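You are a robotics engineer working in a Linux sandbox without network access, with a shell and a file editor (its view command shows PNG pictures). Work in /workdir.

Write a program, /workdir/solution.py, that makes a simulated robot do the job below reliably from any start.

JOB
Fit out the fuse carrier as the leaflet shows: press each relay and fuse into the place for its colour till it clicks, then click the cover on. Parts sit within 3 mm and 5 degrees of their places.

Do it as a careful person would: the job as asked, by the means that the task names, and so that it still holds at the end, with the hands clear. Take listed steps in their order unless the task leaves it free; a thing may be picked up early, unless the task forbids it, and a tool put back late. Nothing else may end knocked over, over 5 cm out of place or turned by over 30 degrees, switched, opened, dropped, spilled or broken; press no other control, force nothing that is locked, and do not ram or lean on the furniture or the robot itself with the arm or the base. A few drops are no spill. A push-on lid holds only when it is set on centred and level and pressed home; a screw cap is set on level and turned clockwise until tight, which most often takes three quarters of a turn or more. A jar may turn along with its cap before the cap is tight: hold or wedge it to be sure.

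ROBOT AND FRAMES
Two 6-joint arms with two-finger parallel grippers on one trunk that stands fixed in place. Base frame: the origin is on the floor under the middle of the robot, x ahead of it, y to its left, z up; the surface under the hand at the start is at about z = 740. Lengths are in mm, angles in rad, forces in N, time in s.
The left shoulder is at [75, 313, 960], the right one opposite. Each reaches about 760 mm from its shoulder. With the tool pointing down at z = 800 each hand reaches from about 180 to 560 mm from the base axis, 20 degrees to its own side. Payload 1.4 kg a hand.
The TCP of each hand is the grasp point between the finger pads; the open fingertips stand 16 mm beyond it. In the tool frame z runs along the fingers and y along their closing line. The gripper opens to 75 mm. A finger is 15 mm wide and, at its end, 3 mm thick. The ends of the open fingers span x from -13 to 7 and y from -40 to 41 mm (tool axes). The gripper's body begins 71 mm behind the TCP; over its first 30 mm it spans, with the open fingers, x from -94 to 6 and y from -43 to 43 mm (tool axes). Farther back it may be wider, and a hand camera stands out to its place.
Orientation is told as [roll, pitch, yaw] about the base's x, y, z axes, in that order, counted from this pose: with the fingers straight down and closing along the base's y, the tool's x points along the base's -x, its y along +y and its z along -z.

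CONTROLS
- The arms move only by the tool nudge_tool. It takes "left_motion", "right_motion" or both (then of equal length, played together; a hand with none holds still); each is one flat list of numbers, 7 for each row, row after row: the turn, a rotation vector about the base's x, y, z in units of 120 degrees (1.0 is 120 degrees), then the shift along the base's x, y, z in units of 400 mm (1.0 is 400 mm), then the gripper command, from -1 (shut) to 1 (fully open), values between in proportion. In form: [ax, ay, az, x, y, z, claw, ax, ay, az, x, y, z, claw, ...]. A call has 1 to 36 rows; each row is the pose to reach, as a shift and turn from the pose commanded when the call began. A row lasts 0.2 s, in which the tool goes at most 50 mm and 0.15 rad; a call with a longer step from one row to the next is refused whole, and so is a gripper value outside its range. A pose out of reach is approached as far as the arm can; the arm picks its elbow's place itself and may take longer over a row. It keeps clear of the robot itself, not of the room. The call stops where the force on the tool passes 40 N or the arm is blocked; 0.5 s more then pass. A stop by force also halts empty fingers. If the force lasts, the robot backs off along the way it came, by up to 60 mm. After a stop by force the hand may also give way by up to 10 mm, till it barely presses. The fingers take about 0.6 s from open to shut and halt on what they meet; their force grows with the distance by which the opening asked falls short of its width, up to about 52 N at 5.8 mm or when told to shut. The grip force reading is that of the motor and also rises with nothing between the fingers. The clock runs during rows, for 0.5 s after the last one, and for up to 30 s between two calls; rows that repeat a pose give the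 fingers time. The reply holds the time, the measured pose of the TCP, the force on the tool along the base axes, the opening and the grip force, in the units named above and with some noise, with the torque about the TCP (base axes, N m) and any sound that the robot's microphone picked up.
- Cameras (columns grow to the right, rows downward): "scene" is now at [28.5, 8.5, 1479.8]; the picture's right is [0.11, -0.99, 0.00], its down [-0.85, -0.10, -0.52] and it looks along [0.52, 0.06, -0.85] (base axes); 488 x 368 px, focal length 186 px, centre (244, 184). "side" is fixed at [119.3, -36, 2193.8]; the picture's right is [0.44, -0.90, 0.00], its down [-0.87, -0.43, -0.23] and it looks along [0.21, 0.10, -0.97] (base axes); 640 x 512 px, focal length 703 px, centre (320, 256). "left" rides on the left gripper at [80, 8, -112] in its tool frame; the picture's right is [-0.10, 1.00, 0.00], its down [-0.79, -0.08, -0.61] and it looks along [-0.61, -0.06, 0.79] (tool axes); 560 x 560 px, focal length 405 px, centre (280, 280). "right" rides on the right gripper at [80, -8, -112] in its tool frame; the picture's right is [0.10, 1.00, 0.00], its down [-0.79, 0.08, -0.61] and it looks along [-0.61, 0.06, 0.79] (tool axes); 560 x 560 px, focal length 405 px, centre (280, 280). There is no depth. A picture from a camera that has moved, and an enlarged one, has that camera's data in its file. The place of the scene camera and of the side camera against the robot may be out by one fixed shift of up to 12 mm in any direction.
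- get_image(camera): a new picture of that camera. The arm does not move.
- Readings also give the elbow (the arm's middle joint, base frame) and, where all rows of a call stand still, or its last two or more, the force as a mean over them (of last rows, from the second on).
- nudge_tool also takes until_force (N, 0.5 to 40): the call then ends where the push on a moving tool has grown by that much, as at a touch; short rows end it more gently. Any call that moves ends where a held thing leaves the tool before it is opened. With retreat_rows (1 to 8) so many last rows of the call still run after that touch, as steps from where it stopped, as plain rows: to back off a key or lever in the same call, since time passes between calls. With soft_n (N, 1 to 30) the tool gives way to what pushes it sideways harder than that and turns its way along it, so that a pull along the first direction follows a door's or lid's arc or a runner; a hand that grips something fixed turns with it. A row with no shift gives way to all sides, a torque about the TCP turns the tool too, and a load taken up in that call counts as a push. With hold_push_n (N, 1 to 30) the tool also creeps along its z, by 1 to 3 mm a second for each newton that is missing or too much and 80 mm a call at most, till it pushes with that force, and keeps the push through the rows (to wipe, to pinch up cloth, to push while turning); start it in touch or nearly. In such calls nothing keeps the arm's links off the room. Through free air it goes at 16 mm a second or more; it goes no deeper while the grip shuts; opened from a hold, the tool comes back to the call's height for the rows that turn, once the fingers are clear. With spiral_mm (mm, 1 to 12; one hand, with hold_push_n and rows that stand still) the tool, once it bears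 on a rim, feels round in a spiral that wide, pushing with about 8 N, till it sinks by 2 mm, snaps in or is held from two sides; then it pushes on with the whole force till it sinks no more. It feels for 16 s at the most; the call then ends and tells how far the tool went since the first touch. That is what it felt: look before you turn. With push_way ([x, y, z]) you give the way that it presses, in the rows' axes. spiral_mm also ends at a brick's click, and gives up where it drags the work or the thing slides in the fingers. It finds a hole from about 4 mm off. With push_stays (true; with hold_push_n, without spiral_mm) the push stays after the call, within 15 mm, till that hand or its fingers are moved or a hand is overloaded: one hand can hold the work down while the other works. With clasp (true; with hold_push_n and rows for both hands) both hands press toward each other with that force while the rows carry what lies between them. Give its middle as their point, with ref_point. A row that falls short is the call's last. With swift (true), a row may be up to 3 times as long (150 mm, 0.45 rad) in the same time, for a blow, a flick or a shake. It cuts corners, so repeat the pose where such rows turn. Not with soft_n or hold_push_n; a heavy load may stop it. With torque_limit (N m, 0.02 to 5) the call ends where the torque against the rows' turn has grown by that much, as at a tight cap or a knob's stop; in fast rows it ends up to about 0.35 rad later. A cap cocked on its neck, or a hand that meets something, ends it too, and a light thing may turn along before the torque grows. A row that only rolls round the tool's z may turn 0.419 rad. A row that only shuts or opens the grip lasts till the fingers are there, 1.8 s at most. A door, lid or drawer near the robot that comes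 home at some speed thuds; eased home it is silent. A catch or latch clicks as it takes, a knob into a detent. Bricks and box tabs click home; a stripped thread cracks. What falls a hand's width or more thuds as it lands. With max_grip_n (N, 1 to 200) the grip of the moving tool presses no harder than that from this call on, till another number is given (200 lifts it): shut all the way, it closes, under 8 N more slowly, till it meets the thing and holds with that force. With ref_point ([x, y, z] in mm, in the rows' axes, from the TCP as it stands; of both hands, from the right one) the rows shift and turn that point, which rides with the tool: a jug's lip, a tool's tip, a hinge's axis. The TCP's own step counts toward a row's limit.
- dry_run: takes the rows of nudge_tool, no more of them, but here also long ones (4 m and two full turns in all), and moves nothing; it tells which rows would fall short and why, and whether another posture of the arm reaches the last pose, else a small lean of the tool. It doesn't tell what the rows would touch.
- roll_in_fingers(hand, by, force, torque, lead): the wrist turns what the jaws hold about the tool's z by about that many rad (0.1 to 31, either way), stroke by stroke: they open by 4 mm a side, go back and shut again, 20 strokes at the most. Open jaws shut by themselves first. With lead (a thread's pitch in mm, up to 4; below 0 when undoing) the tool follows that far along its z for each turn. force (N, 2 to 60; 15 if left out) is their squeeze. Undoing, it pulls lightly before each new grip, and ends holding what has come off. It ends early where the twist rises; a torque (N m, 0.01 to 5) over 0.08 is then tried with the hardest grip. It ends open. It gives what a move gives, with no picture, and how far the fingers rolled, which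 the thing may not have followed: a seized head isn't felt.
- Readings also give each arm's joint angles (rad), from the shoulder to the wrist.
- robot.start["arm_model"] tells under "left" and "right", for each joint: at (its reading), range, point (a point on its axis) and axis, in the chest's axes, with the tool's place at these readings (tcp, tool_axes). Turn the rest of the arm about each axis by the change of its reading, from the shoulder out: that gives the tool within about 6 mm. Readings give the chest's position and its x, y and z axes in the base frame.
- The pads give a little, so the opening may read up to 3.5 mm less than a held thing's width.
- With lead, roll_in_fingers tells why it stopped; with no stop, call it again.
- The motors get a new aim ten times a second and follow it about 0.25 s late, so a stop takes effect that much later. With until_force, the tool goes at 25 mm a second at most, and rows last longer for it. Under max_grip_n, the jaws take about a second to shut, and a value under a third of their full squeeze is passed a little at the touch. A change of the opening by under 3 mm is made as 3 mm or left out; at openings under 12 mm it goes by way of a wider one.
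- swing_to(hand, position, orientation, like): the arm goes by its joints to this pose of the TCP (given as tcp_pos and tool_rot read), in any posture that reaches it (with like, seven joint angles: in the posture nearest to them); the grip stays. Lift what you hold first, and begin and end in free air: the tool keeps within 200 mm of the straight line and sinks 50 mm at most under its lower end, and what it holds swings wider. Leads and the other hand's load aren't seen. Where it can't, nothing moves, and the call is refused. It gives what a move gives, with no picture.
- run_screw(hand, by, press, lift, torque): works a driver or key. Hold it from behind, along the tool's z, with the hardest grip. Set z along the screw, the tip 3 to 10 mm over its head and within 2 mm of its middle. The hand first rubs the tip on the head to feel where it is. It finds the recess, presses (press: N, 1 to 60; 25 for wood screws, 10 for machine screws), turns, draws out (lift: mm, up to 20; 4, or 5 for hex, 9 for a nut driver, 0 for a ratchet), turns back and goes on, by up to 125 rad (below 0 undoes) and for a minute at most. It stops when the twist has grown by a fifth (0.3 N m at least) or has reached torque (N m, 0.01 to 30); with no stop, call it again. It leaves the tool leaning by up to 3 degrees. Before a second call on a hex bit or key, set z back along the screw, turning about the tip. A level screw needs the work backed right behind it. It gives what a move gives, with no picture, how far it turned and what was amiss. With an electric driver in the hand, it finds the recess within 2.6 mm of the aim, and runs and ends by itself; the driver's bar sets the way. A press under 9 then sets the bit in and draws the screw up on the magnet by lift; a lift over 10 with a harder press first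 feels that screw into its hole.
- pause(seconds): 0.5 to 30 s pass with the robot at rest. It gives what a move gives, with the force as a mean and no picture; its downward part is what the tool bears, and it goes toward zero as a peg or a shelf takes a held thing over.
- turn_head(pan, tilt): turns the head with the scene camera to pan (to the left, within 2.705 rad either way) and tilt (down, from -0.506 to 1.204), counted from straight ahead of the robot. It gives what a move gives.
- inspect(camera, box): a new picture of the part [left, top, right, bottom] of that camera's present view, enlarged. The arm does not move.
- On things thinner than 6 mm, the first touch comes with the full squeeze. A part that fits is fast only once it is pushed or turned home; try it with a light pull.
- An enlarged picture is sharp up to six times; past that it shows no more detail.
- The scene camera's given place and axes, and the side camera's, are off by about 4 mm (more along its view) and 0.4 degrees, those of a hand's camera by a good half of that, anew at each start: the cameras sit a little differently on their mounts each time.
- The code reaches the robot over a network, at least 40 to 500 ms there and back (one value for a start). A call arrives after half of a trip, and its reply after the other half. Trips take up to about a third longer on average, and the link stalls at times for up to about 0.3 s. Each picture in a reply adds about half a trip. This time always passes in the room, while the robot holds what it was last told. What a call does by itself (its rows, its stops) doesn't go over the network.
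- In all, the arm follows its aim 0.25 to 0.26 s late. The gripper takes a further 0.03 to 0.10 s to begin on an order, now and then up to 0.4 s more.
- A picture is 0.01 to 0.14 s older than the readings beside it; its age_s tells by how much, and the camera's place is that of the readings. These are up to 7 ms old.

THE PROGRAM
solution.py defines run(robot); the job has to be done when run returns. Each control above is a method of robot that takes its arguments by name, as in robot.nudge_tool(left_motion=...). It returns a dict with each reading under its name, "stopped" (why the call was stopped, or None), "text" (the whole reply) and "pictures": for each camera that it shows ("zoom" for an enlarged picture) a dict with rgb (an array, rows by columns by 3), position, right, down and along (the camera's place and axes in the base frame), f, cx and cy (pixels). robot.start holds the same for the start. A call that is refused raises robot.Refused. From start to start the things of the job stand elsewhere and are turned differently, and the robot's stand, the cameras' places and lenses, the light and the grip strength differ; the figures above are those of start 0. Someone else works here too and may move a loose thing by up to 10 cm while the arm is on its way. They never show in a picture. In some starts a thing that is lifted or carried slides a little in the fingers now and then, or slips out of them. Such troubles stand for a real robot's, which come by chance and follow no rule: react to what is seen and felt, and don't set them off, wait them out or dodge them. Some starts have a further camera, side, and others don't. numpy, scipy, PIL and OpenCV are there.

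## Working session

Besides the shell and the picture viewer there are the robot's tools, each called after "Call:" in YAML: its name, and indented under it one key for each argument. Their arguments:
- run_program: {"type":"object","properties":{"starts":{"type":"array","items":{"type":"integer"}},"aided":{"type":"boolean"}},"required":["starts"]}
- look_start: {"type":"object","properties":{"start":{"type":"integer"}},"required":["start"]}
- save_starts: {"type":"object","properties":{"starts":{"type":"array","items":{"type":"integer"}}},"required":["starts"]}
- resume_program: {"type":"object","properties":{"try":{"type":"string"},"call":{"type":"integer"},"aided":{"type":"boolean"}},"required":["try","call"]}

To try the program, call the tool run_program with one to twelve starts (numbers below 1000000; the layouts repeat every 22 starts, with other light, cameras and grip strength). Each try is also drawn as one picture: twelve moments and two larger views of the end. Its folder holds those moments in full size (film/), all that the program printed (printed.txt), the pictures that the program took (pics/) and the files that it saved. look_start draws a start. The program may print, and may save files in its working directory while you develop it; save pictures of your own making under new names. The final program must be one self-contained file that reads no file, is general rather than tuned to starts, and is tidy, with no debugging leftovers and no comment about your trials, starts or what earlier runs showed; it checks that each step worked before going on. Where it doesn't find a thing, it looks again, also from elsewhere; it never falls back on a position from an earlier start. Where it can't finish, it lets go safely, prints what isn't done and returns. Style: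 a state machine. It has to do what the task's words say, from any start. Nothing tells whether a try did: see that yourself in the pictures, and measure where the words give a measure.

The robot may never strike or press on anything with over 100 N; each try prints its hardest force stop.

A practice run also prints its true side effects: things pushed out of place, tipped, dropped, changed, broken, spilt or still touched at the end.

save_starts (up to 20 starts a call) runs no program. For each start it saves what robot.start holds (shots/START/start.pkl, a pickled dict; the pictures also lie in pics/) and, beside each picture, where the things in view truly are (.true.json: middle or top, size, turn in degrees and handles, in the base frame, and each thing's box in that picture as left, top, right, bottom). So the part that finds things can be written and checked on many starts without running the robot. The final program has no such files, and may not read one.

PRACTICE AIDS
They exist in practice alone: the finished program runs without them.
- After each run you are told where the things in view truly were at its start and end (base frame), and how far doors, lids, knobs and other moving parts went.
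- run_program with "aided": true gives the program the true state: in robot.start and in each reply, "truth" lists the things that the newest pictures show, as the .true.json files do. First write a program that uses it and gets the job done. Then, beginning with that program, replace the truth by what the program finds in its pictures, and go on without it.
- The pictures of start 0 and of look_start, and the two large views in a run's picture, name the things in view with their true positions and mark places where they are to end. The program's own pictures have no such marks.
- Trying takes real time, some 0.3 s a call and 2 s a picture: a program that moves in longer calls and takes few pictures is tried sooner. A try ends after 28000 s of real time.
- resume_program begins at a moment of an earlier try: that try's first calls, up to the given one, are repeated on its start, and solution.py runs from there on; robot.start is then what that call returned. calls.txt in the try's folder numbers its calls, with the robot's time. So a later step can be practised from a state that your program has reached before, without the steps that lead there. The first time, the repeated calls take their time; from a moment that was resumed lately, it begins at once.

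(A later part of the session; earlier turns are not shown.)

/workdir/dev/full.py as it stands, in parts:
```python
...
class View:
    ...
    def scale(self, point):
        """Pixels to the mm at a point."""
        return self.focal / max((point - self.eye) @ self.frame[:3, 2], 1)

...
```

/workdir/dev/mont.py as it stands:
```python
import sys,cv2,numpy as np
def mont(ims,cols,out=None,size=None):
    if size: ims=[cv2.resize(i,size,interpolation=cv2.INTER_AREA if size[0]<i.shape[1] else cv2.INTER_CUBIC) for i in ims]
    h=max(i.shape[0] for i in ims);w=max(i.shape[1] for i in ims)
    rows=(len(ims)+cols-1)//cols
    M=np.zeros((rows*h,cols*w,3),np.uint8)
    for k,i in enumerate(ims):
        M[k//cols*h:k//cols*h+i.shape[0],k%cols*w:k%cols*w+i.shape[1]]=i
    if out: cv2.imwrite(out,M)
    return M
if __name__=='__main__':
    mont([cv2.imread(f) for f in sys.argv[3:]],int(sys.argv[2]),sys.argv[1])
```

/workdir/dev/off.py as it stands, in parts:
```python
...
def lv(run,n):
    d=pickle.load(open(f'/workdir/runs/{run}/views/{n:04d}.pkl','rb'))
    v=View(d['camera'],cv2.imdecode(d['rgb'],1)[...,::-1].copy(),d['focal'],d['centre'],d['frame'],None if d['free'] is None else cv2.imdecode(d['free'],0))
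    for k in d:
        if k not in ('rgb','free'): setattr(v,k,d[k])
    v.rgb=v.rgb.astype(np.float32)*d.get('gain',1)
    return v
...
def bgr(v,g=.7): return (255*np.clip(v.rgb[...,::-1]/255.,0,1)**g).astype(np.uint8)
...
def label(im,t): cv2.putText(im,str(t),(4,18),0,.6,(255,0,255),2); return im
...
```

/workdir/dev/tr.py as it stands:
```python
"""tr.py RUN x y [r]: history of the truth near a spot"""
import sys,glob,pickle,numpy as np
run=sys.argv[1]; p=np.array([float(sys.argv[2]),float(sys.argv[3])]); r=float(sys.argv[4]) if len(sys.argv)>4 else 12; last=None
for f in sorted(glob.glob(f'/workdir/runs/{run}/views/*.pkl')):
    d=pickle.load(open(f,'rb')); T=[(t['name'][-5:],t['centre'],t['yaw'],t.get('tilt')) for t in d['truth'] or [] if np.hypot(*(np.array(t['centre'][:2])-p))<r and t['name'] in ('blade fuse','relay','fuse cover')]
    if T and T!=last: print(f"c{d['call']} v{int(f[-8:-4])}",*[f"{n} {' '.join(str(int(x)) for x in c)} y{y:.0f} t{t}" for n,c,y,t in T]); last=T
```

Call:
run_program:
  starts: [10,21,12,18]
  aided: true

```text
start 10: the program ran to its end; ended at 698 s after 484 calls; force stops 0; side effects: none; picture: runs/053_start10/film.png
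truly, at the start (base frame, mm): blade fuse middle [389.0, 332.0, 744.0], turned -157.0 degrees; blade fuse middle [382.0, 94.0, 744.0], turned -68.0 degrees; blade fuse middle [556.0, 465.0, 744.0], turned -96.0 degrees; blade fuse middle [305.0, 311.0, 744.0], turned -91.0 degrees; blade fuse middle [438.0, -9.0, 744.0], turned 107.0 degrees; blade fuse middle [453.0, 114.0, 744.0], turned 139.0 degrees; blade fuse middle [466.0, 204.0, 744.0], turned -170.0 degrees; blade fuse middle [570.0, 224.0, 750.0], turned 88.0 degrees; relay middle [484.0, 58.0, 754.0], turned -94.0 degrees; relay middle [358.0, -90.0, 752.0], turned -169.0 degrees; relay middle [366.0, -223.0, 752.0], turned 149.0 degrees; relay middle [475.0, -406.0, 752.0], turned 148.0 degrees; fuse cover middle [764.0, -322.0, 773.0], turned 20.0 degrees; relay rack middle [501.0, -232.0, 750.0], turned -91.0 degrees; fuse rack middle [551.0, 337.0, 750.0], turned -91.0 degrees
truly, at the end (base frame, mm): blade fuse middle [389.0, 332.0, 744.0], turned -157.0 degrees; blade fuse middle [382.0, 94.0, 744.0], turned -68.0 degrees; blade fuse middle [545.0, 109.0, 785.0], turned 89.0 degrees; blade fuse middle [305.0, 311.0, 744.0], turned -91.0 degrees; blade fuse middle [438.0, -9.0, 744.0], turned 107.0 degrees; blade fuse middle [542.0, 25.0, 785.0], turned 89.0 degrees; blade fuse middle [466.0, 204.0, 744.0], turned -170.0 degrees; blade fuse middle [570.0, 224.0, 750.0], turned 88.0 degrees; relay middle [598.0, 150.0, 789.0], turned 89.0 degrees; relay middle [358.0, -90.0, 752.0], turned -169.0 degrees; relay middle [366.0, -223.0, 752.0], turned 149.0 degrees; relay middle [594.0, -18.0, 789.0], turned 90.0 degrees; fuse cover middle [569.0, 66.0, 806.0], turned 89.0 degrees
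before K1 [598.0, 150.0, 789.0] y89.0 t0 K4 [594.0, -18.0, 789.0] y90.0 t1 F3 [544.0, 109.0, 785.0] y89.0 t0 F6 [542.0, 25.0, 785.0] y89.0 t0
knocked (pop False) [] K1 [598.0, 150.0, 789.0] y89.0 t0 K4 [594.0, -18.0, 789.0] y90.0 t1 F3 [545.0, 109.0, 785.0] y89.0 t1 F6 [542.0, 25.0, 785.0] y89.0 t1
after K1 [598.0, 150.0, 789.0] y89.0 t0 K4 [594.0, -18.0, 789.0] y90.0 t1 F3 [545.0, 109.0, 785.0] y89.0 t1 F6 [542.0, 25.0, 785.0] y89.0 t1
Done: all relays and fuses and the cover are home.

start 21: the program ran to its end; ended at 791 s after 494 calls; force stops 0; side effects: none; picture: runs/053_start21/film.png
truly, at the start (base frame, mm): blade fuse middle [387.0, 204.0, 744.0], turned -6.0 degrees; blade fuse middle [664.0, 344.0, 744.0], turned -29.0 degrees; blade fuse middle [611.0, 364.0, 744.0], turned -81.0 degrees; blade fuse middle [463.0, 140.0, 744.0], turned -64.0 degrees; blade fuse middle [423.0, -10.0, 744.0], turned -145.0 degrees; blade fuse middle [344.0, -10.0, 744.0], turned 161.0 degrees; blade fuse middle [563.0, 131.0, 749.0], turned 82.0 degrees; blade fuse middle [508.0, 156.0, 744.0], turned -109.0 degrees; relay middle [393.0, -201.0, 752.0], turned -158.0 degrees; relay middle [329.0, -91.0, 752.0], turned -155.0 degrees; relay middle [219.0, -287.0, 752.0], turned 134.0 degrees; relay middle [396.0, -91.0, 752.0], turned -47.0 degrees; fuse cover middle [728.0, -408.0, 773.0], turned -79.0 degrees; relay rack middle [433.0, -315.0, 750.0], turned -99.0 degrees; fuse rack middle [553.0, 244.0, 750.0], turned -99.0 degrees
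truly, at the end (base frame, mm): blade fuse middle [505.0, -64.0, 785.0], turned 81.0 degrees; blade fuse middle [664.0, 344.0, 744.0], turned -29.0 degrees; blade fuse middle [518.0, 19.0, 785.0], turned 81.0 degrees; blade fuse middle [463.0, 140.0, 744.0], turned -64.0 degrees; blade fuse middle [423.0, -10.0, 744.0], turned -145.0 degrees; blade fuse middle [344.0, -10.0, 744.0], turned 161.0 degrees; blade fuse middle [563.0, 131.0, 749.0], turned 82.0 degrees; blade fuse middle [508.0, 156.0, 744.0], turned -109.0 degrees; relay middle [393.0, -201.0, 752.0], turned -158.0 degrees; relay middle [329.0, -91.0, 752.0], turned -155.0 degrees; relay middle [576.0, 52.0, 788.0], turned 81.0 degrees; relay middle [551.0, -114.0, 789.0], turned 81.0 degrees; fuse cover middle [537.0, -27.0, 806.0], turned -99.0 degrees
before K1 [576.0, 52.0, 789.0] y81.0 t1 K4 [551.0, -114.0, 789.0] y81.0 t0 F3 [518.0, 19.0, 785.0] y81.0 t0 F6 [505.0, -65.0, 785.0] y81.0 t0
knocked (pop False) ['K1'] K1 [577.0, 52.0, 789.0] y81.0 t2 K4 [551.0, -114.0, 789.0] y81.0 t0 F3 [518.0, 19.0, 785.0] y81.0 t0 F6 [505.0, -64.0, 785.0] y81.0 t1
after K1 [576.0, 52.0, 788.0] y81.0 t0 K4 [551.0, -114.0, 789.0] y81.0 t0 F3 [518.0, 19.0, 785.0] y81.0 t0 F6 [505.0, -64.0, 785.0] y81.0 t1
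after K1 [576.0, 52.0, 788.0] y81.0 t0 K4 [551.0, -114.0, 789.0] y81.0 t0 F3 [518.0, 19.0, 785.0] y81.0 t0 F6 [505.0, -64.0, 785.0] y81.0 t1
Done: all relays and fuses and the cover are home.
Setbacks on the way: K1: the part has moved since it was seated; cover: stopped in row 5 (right hand): the held thing left the tool; the commanded pose is now the measured one; cover: the part isn't in its place.

start 12: the program ran to its end; ended at 719 s after 483 calls; force stops 0; side effects: none; picture: runs/053_start12/film.png
truly, at the start (base frame, mm): blade fuse middle [345.0, 168.0, 744.0], turned 1.0 degrees; blade fuse middle [327.0, 2.0, 744.0], turned 106.0 degrees; blade fuse middle [344.0, 88.0, 744.0], turned -56.0 degrees; blade fuse middle [389.0, -151.0, 744.0], turned 21.0 degrees; blade fuse middle [483.0, 339.0, 744.0], turned 36.0 degrees; blade fuse middle [582.0, 166.0, 744.0], turned -87.0 degrees; blade fuse middle [682.0, 315.0, 744.0], turned -73.0 degrees; blade fuse middle [396.0, 35.0, 744.0], turned -4.0 degrees; relay middle [549.0, -269.0, 752.0], turned 86.0 degrees; relay middle [441.0, -250.0, 756.0], turned -18.0 degrees; relay middle [607.0, -263.0, 752.0], turned -97.0 degrees; relay middle [507.0, -298.0, 752.0], turned 113.0 degrees; fuse cover middle [647.0, -456.0, 773.0], turned 16.0 degrees; relay rack middle [413.0, -384.0, 750.0], turned -95.0 degrees; fuse rack middle [499.0, 181.0, 750.0], turned -95.0 degrees; leaflet middle [733.0, 7.0, 873.0], turned -88.0 degrees
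truly, at the end (base frame, mm): blade fuse middle [470.0, -130.0, 785.0], turned 85.0 degrees; blade fuse middle [327.0, 2.0, 744.0], turned 106.0 degrees; blade fuse middle [478.0, -46.0, 785.0], turned 85.0 degrees; blade fuse middle [389.0, -151.0, 744.0], turned 21.0 degrees; blade fuse middle [483.0, 339.0, 744.0], turned 36.0 degrees; blade fuse middle [582.0, 166.0, 744.0], turned -87.0 degrees; blade fuse middle [682.0, 315.0, 744.0], turned -73.0 degrees; blade fuse middle [396.0, 35.0, 744.0], turned -4.0 degrees; relay middle [549.0, -269.0, 752.0], turned 86.0 degrees; relay middle [441.0, -250.0, 756.0], turned -18.0 degrees; relay middle [534.0, -9.0, 789.0], turned -95.0 degrees; relay middle [519.0, -176.0, 789.0], turned 84.0 degrees; fuse cover middle [500.0, -90.0, 806.0], turned 85.0 degrees; relay rack middle [413.0, -384.0, 750.0], turned -95.0 degrees
before K1 [534.0, -9.0, 789.0] y-95.0 t0 K4 [519.0, -176.0, 789.0] y85.0 t0 F3 [478.0, -46.0, 785.0] y85.0 t0 F6 [470.0, -130.0, 785.0] y85.0 t0
knocked (pop False) [] K1 [534.0, -9.0, 789.0] y-95.0 t1 K4 [519.0, -176.0, 789.0] y84.0 t0 F3 [478.0, -46.0, 785.0] y85.0 t0 F6 [470.0, -130.0, 785.0] y85.0 t1
after K1 [534.0, -9.0, 789.0] y-95.0 t1 K4 [519.0, -176.0, 789.0] y84.0 t0 F3 [478.0, -46.0, 785.0] y85.0 t0 F6 [470.0, -130.0, 785.0] y85.0 t1
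Done: all relays and fuses and the cover are home.

start 18: the program ran to its end; ended at 2318 s after 1234 calls; force stops 2, the hardest at 40 N; side effects: none; picture: runs/053_start18/film.png
truly, at the start (base frame, mm): blade fuse middle [340.0, 30.0, 744.0], turned -117.0 degrees; blade fuse middle [563.0, 288.0, 744.0], turned 162.0 degrees; blade fuse middle [616.0, 203.0, 744.0], turned -139.0 degrees; blade fuse middle [424.0, 35.0, 748.0], turned -179.0 degrees; blade fuse middle [463.0, 161.0, 744.0], turned 25.0 degrees; blade fuse middle [592.0, 364.0, 744.0], turned -127.0 degrees; blade fuse middle [331.0, 247.0, 744.0], turned -136.0 degrees; blade fuse middle [637.0, 58.0, 744.0], turned -120.0 degrees; relay middle [345.0, -41.0, 752.0], turned 84.0 degrees; relay middle [372.0, -412.0, 752.0], turned -7.0 degrees; relay middle [351.0, -217.0, 752.0], turned 57.0 degrees; relay middle [352.0, 90.0, 752.0], turned 73.0 degrees; fuse cover middle [680.0, -366.0, 773.0], turned 104.0 degrees; relay rack middle [452.0, -313.0, 750.0], turned -89.0 degrees; fuse rack middle [475.0, 258.0, 750.0], turned -89.0 degrees
truly, at the end (base frame, mm): blade fuse middle [481.0, -54.0, 785.0], turned 91.0 degrees; blade fuse middle [563.0, 288.0, 744.0], turned 162.0 degrees; blade fuse middle [479.0, 30.0, 785.0], turned 91.0 degrees; blade fuse middle [424.0, 35.0, 748.0], turned -179.0 degrees; blade fuse middle [463.0, 161.0, 744.0], turned 25.0 degrees; blade fuse middle [592.0, 364.0, 744.0], turned -127.0 degrees; blade fuse middle [331.0, 247.0, 744.0], turned -136.0 degrees; blade fuse middle [637.0, 58.0, 744.0], turned -120.0 degrees; relay middle [345.0, -41.0, 752.0], turned 84.0 degrees; relay middle [372.0, -412.0,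 752.0], turned -7.0 degrees; relay middle [531.0, 73.0, 789.0], turned 91.0 degrees; relay middle [534.0, -95.0, 788.0], turned 91.0 degrees; fuse cover middle [517.0, -12.0, 809.0], turned 91.0 degrees; relay rack middle [452.0, -313.0, 750.0], turned -89.0 degrees
before K1 [531.0, 73.0, 789.0] y91.0 t0 K4 [534.0, -95.0, 789.0] y91.0 t0 F3 [479.0, 30.0, 785.0] y91.0 t0 F6 [481.0, -54.0, 785.0] y91.0 t0
knocked (pop False) ['K4'] K1 [531.0, 73.0, 789.0] y91.0 t0 K4 [533.0, -95.0, 789.0] y91.0 t3 F3 [479.0, 30.0, 785.0] y91.0 t0 F6 [481.0, -54.0, 785.0] y91.0 t0
after K1 [531.0, 73.0, 789.0] y91.0 t0 K4 [534.0, -95.0, 788.0] y91.0 t0 F3 [479.0, 30.0, 785.0] y91.0 t0 F6 [481.0, -54.0, 785.0] y91.0 t0
Not done: cover.
Setbacks on the way: K4: the part has moved since it was seated; cover: the thing isn't where it was; cover: no dark cover is to be seen; cover: stopped in row 25 (left hand): the force on the tool passed its limit at 40 N (the readings are from after the stop); the commanded pose is now the measured one; cover: the thing is hidden from here; cover: stopped in row 17 (right hand): the force on the tool passed its limit at 40 N (the readings are from after the stop); the commanded pose is now the measured one.
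```

```bash
cd /workdir && cat dev/lg; grep -n "cover" runs/053_start18/log.txt | head -5; awk '/STATE CHOOSE K4/{n++} n>=2' runs/053_start18/log.txt | grep -v "path\|settle" | cut -c1-190 | sed -n '40,135p'
```

```text
#!/bin/bash
# lg RUN [from-call] [to-call]
awk -v a=${2:-0} -v b=${3:-999999} '{c=substr($1,2)+0} c>=a && c<=b' /workdir/runs/$1/log.txt | grep -v -E "  found|  no |  path|  carrier|  examined|stops so far" | cut -c1-220
7:c24 v5 12s   no cover dark [377.08 -19.81 795.6 ] -11.74 0.32 0.02 1.00
8:c24 v5 12s   no cover dark [ 337.34 -190.44 795.6 ] -67.91 0.15 0.39 1.00
9:c24 v5 12s   found cover dark [ 673.6 -369.44 795.6 ] 303.47 0.78 0.75 1.00
319:c451 v100 608s STATE APPROACH cover t=675
324:c454 v101 613s STATE GRASP cover t=684
c512 v106 750s STATE CHECK cover t=841
c515 v107 754s   sits cover False 0.59 0.96 1.00 [ 0. -0.01 9.81 -0.04 1.58 -0.01]
c515 v107 754s STATE APPROACH cover t=847
c515 v107 754s   reach right dark [500.11 -13.56 837.67] 72.00 [-24.]
c518 v108 758s   examined 59.33 0.47 0.53 0.63
c518 v108 758s   seen 0.47 0.53 0.63 [ 72.18 18.01 -39.59 0.1 -1.53 6.65] 2.15
c518 v108 758s   reach right dark [572.53 4.76 795.88] 72.00 [-36.]
c521 v109 760s   examined 53.51 0.38 0.98 0.54
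c522 v110 761s SETBACK the thing isn't where it was
c522 v110 761s STATE RECOVER cover t=855
c524 v110 763s STATE CHOOSE cover t=859
c539 v112 771s   no cover dark [486.57 191.31 795.88] -11.67 0.31 0.17 0.64
c539 v112 773s   found relay black [445.29 152.67 765. ] 30.76 0.57 0.91 1.00
c539 v112 775s   no relay black [583.01 106.2 768.34] 28.95 0.37 0.70 0.74
c539 v112 776s   no relay black [ 432.14 -219.55 765.08] 2.87 0.43 0.45 0.86
c539 v112 780s   no relay black [532.1 3.16 806.58] 43.79 0.43 1.00 1.00
c539 v112 780s   shades K1 0.27
c539 v112 780s   shades K4 0.22
c539 v112 780s   shades F3 0.30
c539 v112 780s   shades F6 0.22
c539 v112 780s STATE SEARCH cover t=866
c542 v113 788s   no cover dark [509.99 97.69 795.88] 8.28 0.38 0.45 0.62
c542 v113 789s   no relay black [463.05 156.42 767.75] 22.89 0.71 0.33 0.77
c555 v116 805s   no relay black [467.56 160.01 765.87] 23.99 0.49 0.77 0.93
c560 v117 812s   no cover dark [517.09 -44.51 795.88] 42.30 0.52 0.45 0.53
c560 v117 814s   no relay black [570.79 -34.12 767.85] 24.74 0.36 0.70 0.77
c560 v117 815s   found relay black [ 572.33 -117.39 767.83] 29.61 0.49 0.68 0.78
c560 v117 816s   no relay black [419.31 22.77 768.36] 13.47 0.57 0.45 0.55
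c565 v118 827s   no relay black [543.12 107.65 768.37] 10.67 0.54 0.41 0.66
c581 v122 847s   no cover dark [ 94.79 147.38 795.88] -11.80 0.09 0.45 0.26
c581 v122 848s   no relay black [123.36 148.81 752.28] 25.13 0.43 0.93 0.34
c584 v123 850s   no cover dark [ 89.58 394.82 795.88] 6.32 0.09 0.45 0.27
c584 v123 851s   found relay black [120.31 391.38 752.28] 50.84 0.58 0.95 0.39
c589 v124 857s   no cover dark [ 428.02 -364.83 795.88] -8.75 0.15 0.45 0.17
c589 v124 859s   no relay black [ 435.96 -416.3 766.58] 8.04 0.48 0.27 0.99
c597 v126 869s   no cover dark [142.18 180.62 795.88] 11.53 0.20 0.97 0.38
c597 v126 870s   no relay black [107.73 165.11 766.58] 82.15 0.27 0.97 1.00
c597 v126 871s   no relay black [455.22 162.68 768.37] 14.52 0.51 0.71 0.81
c613 v130 893s   no cover dark [502.83 99.91 795.88] -19.71 0.15 0.45 0.39
c613 v130 894s   no relay black [472.1 163.09 768.4 ] 17.26 0.40 0.82 1.00
c616 v131 900s SETBACK no dark cover is to be seen
c616 v131 900s STATE RECOVER cover t=1053
c616 v131 900s STATE CHECK cover t=1053
c619 v132 902s   sits cover False 0.59 0.96 1.00 [ 0. -0.02 9.8 0.04 1.58 0.05]
c619 v132 902s STATE APPROACH cover t=1057
c619 v132 902s   reach right dark [500.11 -13.64 837.66] 26.00 [-30.]
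c622 v133 906s   examined 52.30 0.53 0.45 0.50
c622 v133 906s   seen 0.53 0.45 0.50 [ 20.37 80.7 -40.11 -0.14 -1.56 -0.22] 1.42
c622 v133 906s   reach left dark [520.75 67.03 795.88] 72.00 [-30.]
c627 v134 914s   examined 26.43 0.46 0.16 0.50
c628 v135 916s   no relay black [478.61 114.35 764.67] 2.90 0.38 0.65 0.28
c628 v135 916s SETBACK the thing isn't where it was
c628 v135 916s STATE RECOVER cover t=1076
c630 v135 919s STATE CHOOSE cover t=1081
c645 v137 926s gone relay black [ 572.33 -117.39 767.83] 0.02 0.73 0.42
c645 v137 927s   no cover dark [486.41 197.13 795.88] -15.58 0.29 0.30 0.65
c645 v137 929s   no relay black [444.67 154.25 764.97] 27.38 0.71 0.64 0.76
c645 v137 930s   no relay black [590.43 106.7 757.5 ] 20.55 0.28 0.73 0.86
c645 v137 932s   no relay black [ 432.13 -219.76 764.99] 2.69 0.43 0.45 0.80
c645 v137 936s   found relay black [528.47 2.66 807.6 ] 49.29 0.53 1.00 1.00
c645 v137 936s   shades K1 0.27
c645 v137 936s   shades K4 0.22
c645 v137 936s   shades F3 0.30
c645 v137 936s   shades F6 0.21
c645 v137 936s STATE SEARCH cover t=1087
c648 v138 945s   no relay black [467.19 150.68 766.58] 21.69 0.46 0.85 0.82
c653 v139 952s   no cover dark [514.75 -17.18 795.88] 62.60 0.67 0.45 0.64
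c653 v139 954s   no relay black [564.7 0.18 767.87] 21.77 0.44 0.71 0.61
c653 v139 955s   no relay black [ 566.73 -101.96 767.87] 16.86 0.41 0.70 0.71
c656 v140 961s   no cover dark [518.83 -11.31 797.08] 52.85 0.58 0.45 0.54
c656 v140 962s   no relay black [581.25 30.19 755.75] 25.44 0.40 0.67 0.53
c656 v140 964s   no relay black [419.14 28.42 767.86] 18.56 0.58 0.63 0.81
c661 v141 972s   no cover dark [486.27 176.3 795.88] -9.98 0.28 0.73 0.67
c661 v141 973s   no relay black [464.54 158.82 767.85] 21.77 0.44 0.88 0.86
c666 v142 982s   no cover dark [519.44 -16.01 795.88] 36.02 0.49 0.45 0.40
c666 v142 984s   no fuse orange [ 439.91 -223.5 782.27] -13.28 0.48 0.20 1.00
c666 v142 986s   no relay black [583.41 -37.48 756.35] 19.90 0.32 0.68 1.00
c671 v143 996s   no relay black [460.53 164.85 756.42] 21.75 0.58 0.79 0.82
c679 v145 1006s   no cover dark [ 93.66 -494.35 795.88] -23.04 0.01 0.45 0.26
c679 v145 1007s   found relay black [ 110.42 -443.77 766.58] 32.10 0.57 0.91 0.43
c687 v147 1015s   no relay black [120.47 68.56 752.28] 17.08 0.71 0.86 0.14
c690 v148 1019s   no relay black [123.25 399.84 768.22] 10.93 0.69 0.45 0.33
c719 v155 1054s   no cover dark [538.79 149.41 795.88] -4.04 0.35 0.35 0.47
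c719 v155 1055s   no relay black [473.34 164.27 768.4 ] 12.40 0.33 0.82 0.48
c722 v156 1061s SETBACK no dark cover is to be seen
c722 v156 1061s STATE RECOVER cover t=1278
c722 v156 1061s STATE CHECK cover t=1278
c725 v157 1064s   sits cover False 0.59 0.97 1.00 [ 0. -0.01 9.79 -0.01 1.57 0.02]
c725 v157 1064s STATE APPROACH cover t=1284
c725 v157 1064s   reach right dark [500.1 -13.59 837.65] 26.00 [-30.]
c728 v158 1068s   examined 44.28 0.48 0.45 0.45
c728 v158 1068s   seen 0.48 0.45 0.45 [ 20.95 25.26 -39.83 -0.01 -1.56 -0.14] 1.88
c728 v158 1069s   reach left dark [521.32 11.67 795.88] 66.00 [-24.]
c731 v158 1075s   stopped left stopped in row 25 (left hand): the force on the tool passed its limit at 40 N (the readings are from after the stop); the commanded pose is now the measured on
c731 v158 1075s SETBACK stopped in row 25 (left hand): the force on the tool passed its limit at 40 N (the readings are from after the stop); the commanded pose is now the measured one
c731 v158 1075s STATE RECOVER cover t=1303
```

View /workdir/runs/053_start18/film.png

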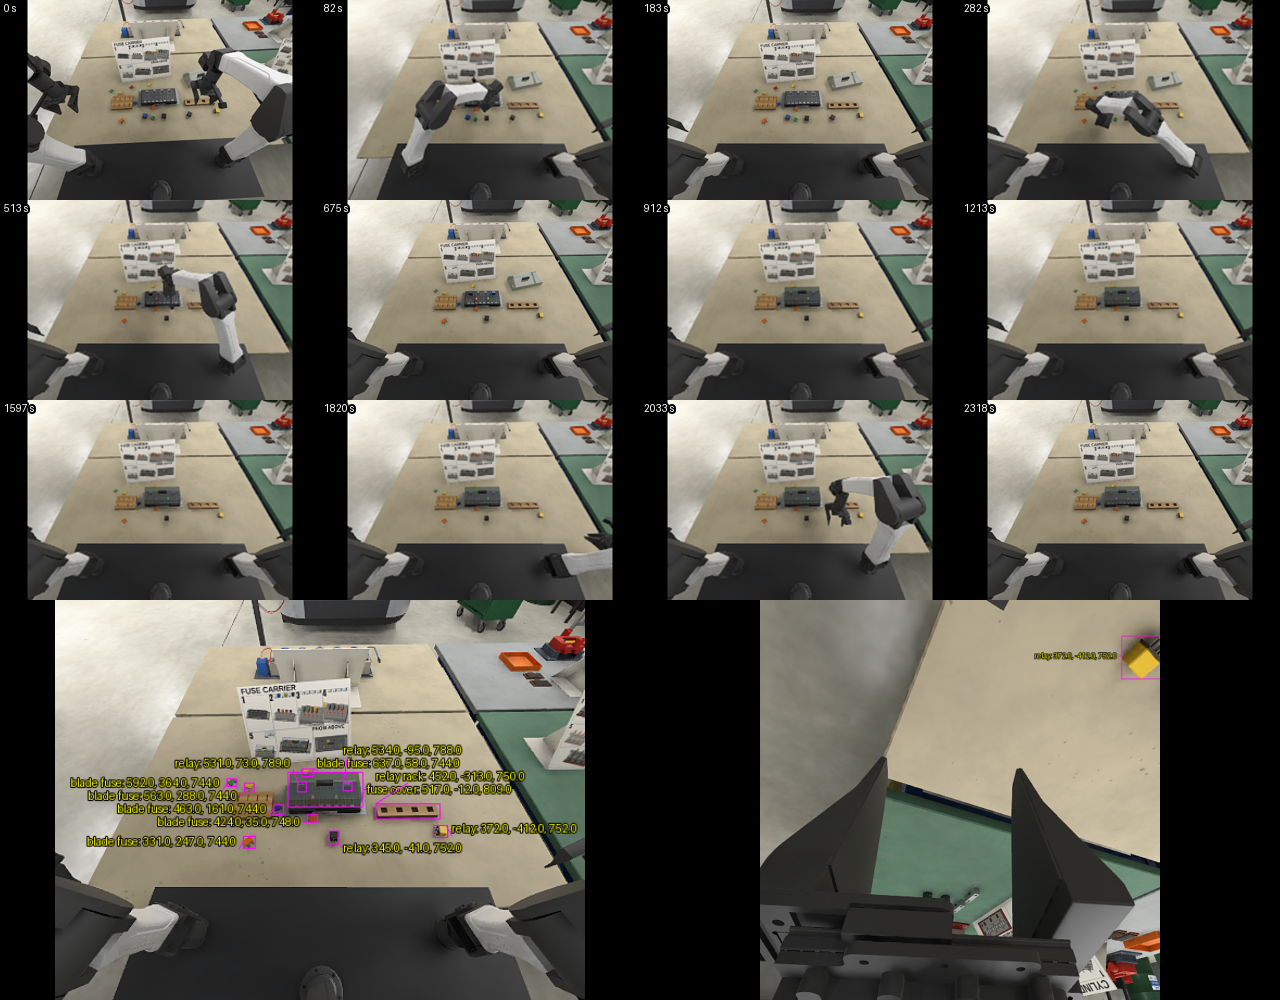

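```bash
cd /workdir && dev/lg 053_start18 450 516 | cut -c1-180; cd dev; python tr.py 053_start18 510 -12 20 | tail -20; sed -n 60,75p ../src/e_shapes.py
```

```text
c451 v100 608s TRUE after K1 [531.0, 73.0, 789.0] y91.0 t0 K4 [534.0, -95.0, 788.0] y91.0 t0 F3 [479.0, 30.0, 785.0] y91.0 t0 F6 [481.0, -54.0, 785.0] y91.0 t0
c451 v100 608s STATE APPROACH cover t=675
c451 v100 608s   reach right dark [ 671.98 -367.72 795.88] 72.00 [-36.]
c454 v101 613s   seen 0.69 0.98 0.54 [ 2.33 -2.38 -0.5 -0.25 0.02 0.59] -1.12
c454 v101 613s STATE GRASP cover t=684
c455 v101 614s   settle [-0.34 -0.41 0.62]
c457 v101 615s   at grasp [-0.1 -0.57 0.15 -0.07 -0.02 0.02] [-1.6 0.1 0. ] 0.27
c459 v101 619s   lifted 0.00 [-3.21 -0.16 32.94] [ 1.3 -1.4 -2. ]
c459 v101 619s STATE DECIDE cover t=693
c459 v101 619s   held [0] [-36.] [0.86] [-0. -3.28 50.89] 0.93
c459 v101 619s STATE SET_IN cover t=693
c463 v102 626s   head sees cover 0.69 0.50 [-1.16 0.45 0.36 0.25 -6.77 -0.25] [-0.57 -2.36 14.34 -0. -0.18 3.14]
c464 v102 628s   settle [-1.75 0.7 -2.97]
c465 v102 630s   settle [-1.48 1.12 -0.21]
c466 v102 631s   settle [-0.26 0.19 0.42]
c467 v102 633s   landed 1.42 [-0. 1.26 6.58] [ 1.4 0.6 -0.9]
c468 v102 636s   borne 3.84 [1.34 1.02 4.16] [-0.9 -1. 0.7]
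c468 v102 636s STATE PRESS cover t=710
c469 v102 643s   push 22.00 0 [-0.29 1.19 3.36 0.06 0.33 -0.01] [ 0. 0.4 -1.4]
c470 v102 651s   push 32.00 0 [ 0.41 -0.3 4.62 -0.06 -0.5 -0.02] [-2.8 -1.8 -1.9]
c471 v102 659s   push 42.00 0 [-0.24 0.91 2.42 0.11 0.1 0.07] [-1.6 -2.2 1.1]
c472 v103 661s   head sees cover 0.78 0.51 [ 3.93 -0.14 0.18 -0. 2.46 0.02] [-0.82 3.59 -5.39 -0. -0.07 -3.14]
c474 v103 664s STATE CHECK cover t=731
c477 v104 668s   sits cover False 0.75 0.97 1.00 [-0.01 0.02 7.47 -0.39 3.6 -0.21]
c477 v104 668s STATE PRESS_AGAIN cover t=737
c480 v104 672s   settle [-0.28 0.81 0.41]
c482 v104 679s   push 22.00 0 [-1.84 -0.3 -1. -0.36 0.8 -0.03] [-2.9 -0.9 -1.4]
c483 v104 685s   push 32.00 0 [-1.77 -0.53 -2.02 -0.14 0.23 0.03] [ 0.1 0.6 -0.3]
c484 v104 692s   push 42.00 0 [-2.4 -0.86 -2.73 -0.36 0.6 0.04] [-1. -1. 2.9]
c486 v104 694s STATE CHECK cover t=767
c489 v105 697s   sits cover False 0.75 0.97 1.00 [-0.01 0.02 7.46 -0.34 3.61 -0.17]
c489 v105 697s STATE PRESS_AGAIN cover t=773
c492 v105 702s   settle [-1.61 -0.27 -3.34]
c493 v105 703s   settle [-1.48 0.08 -1.45]
c494 v105 703s   settle [-0.54 0.79 -0.04]
c496 v105 710s   push 22.00 0 [-4.48 -1.72 -3.21 -0.4 0.85 -0.03] [ 1.8 2.2 -0.2]
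c497 v105 717s   push 32.00 0 [-3.34 -1.63 -3.16 -0.62 0.84 0.07] [1.1 1.1 2. ]
c498 v105 722s   push 42.00 0 [-3.34 -1.94 -2.81 -0.5 0.62 -0.05] [-1.9 -1.9 -0.9]
c500 v105 724s STATE CHECK cover t=805
c503 v106 728s   sits cover False 0.65 0.97 1.00 [ 0. -0.01 8.51 -0.05 2.69 -0.01]
c503 v106 728s STATE PRESS_AGAIN cover t=811
c506 v106 732s   settle [-0.17 -0.04 -1.46]
c508 v106 738s   push 22.00 0 [-6.33 -3.78 -6.14 -0.79 1.6 0.05] [-1.1 -0.4 -0.7]
c509 v106 744s   push 32.00 0 [-1.46 -1.43 -0.92 -0.5 0.41 -0.06] [ 0.8 -0.1 -1.1]
c510 v106 749s   push 42.00 0 [-5.22 -2.11 -4.41 -0.45 1.12 0.1 ] [ 1.5 0.5 -0.8]
c512 v106 750s STATE CHECK cover t=841
c515 v107 754s   sits cover False 0.59 0.96 1.00 [ 0. -0.01 9.81 -0.04 1.58 -0.01]
c515 v107 754s STATE APPROACH cover t=847
c515 v107 754s   reach right dark [500.11 -13.56 837.67] 72.00 [-24.]
c463 v102 cover 504 -11 829 y91 t0
c472 v103 cover 511 -11 809 y91 t4
c503 v106 cover 512 -11 809 y91 t4
c515 v107 cover 514 -11 809 y91 t4
c834 v182 cover 514 -12 809 y91 t4
c1038 v230 cover 513 -11 809 y91 t4
c1143 v255 cover 517 -12 809 y91 t4
RELAY = Shape("relay", [bevelled(15, 12, 2.5, 27.9, 1.5), Solid.block(15, 11.9, 0, 2.5)]
              + [blade(x, y, 3.3, 11.1) for x, y in ((-9.5, 0), (9.5, 0), (0, -6.5), (0, 6.5))])
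COVER = Shape("cover", [bevelled(30, 7, 44.5, 66.7, 1.8)], 4.0, clear=[Solid.block(128.3, 61.3, 0, 44.5)])
RACKS = [Shape("fuse rack", [Solid.block(75, 56, 0, 20)], 6.0), Shape("relay rack", [Solid.block(110, 24, 0, 20)], 6.0)]
PAGE = shift(2 * EZ) @ turn(0, 60 * DEG)   # the leaflet's face, from the middle of its lower edge
LEAFLET = Shape("leaflet", [Solid.around(corners((-210, 210), (0, 300), (-1, 0))).at(PAGE)], 12.0)
LEAFLET_STAND = Solid.around(np.vstack([LEAFLET.corners, corners((-210, 210), (0, 195), 0)]))
PLAN = Shape("plan", [Solid.block(68.5, 30.8, -0.1, 0)], 4.0)   # the leaflet's picture from above
PLAN_ON_LEAFLET, PLAN_SCALE = PAGE @ shift((125.3, 63.6, 0)), 0.443
# The ways in which each thing can lie on a level, the most usual first.
RESTS = {FUSE: [turn(1, np.pi / 2), turn(0, np.pi / 2), turn(0, np.pi), np.eye(4)],
         RELAY: [turn(0, np.pi / 2), turn(1, np.pi / 2), turn(0, np.pi), np.eye(4)]}
```

```bash
cd /workdir/dev && cat > t1.py <<'E'
from off import *
run='053_start18'; ims=[]
for n in (102,103,104,107,108,109):
    v=lv(run,n); im=bgr(v); k=520/im.shape[1]; im=cv2.resize(im,None,fx=k,fy=k,interpolation=cv2.INTER_CUBIC); c=np.zeros((520,520,3),'u1'); c[:im.shape[0],:im.shape[1]]=im[:520,:520]; ims.append(label(c,n)); print(v.size,v.scale(np.array([505,-12,800])))
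cv2.imwrite('/tmp/a.png',np.vstack([np.hstack(ims[:3])[:400],np.hstack(ims[3:])]))
E
python t1.py
```

```text
[488 368] 1.5012081180763288
[488 368] 1.523772261385957
[488 368] 1.523772261385957
[488 368] 1.523772261385957
[560 560] 2.076906749298603
[560 560] 3.824432993410175
```

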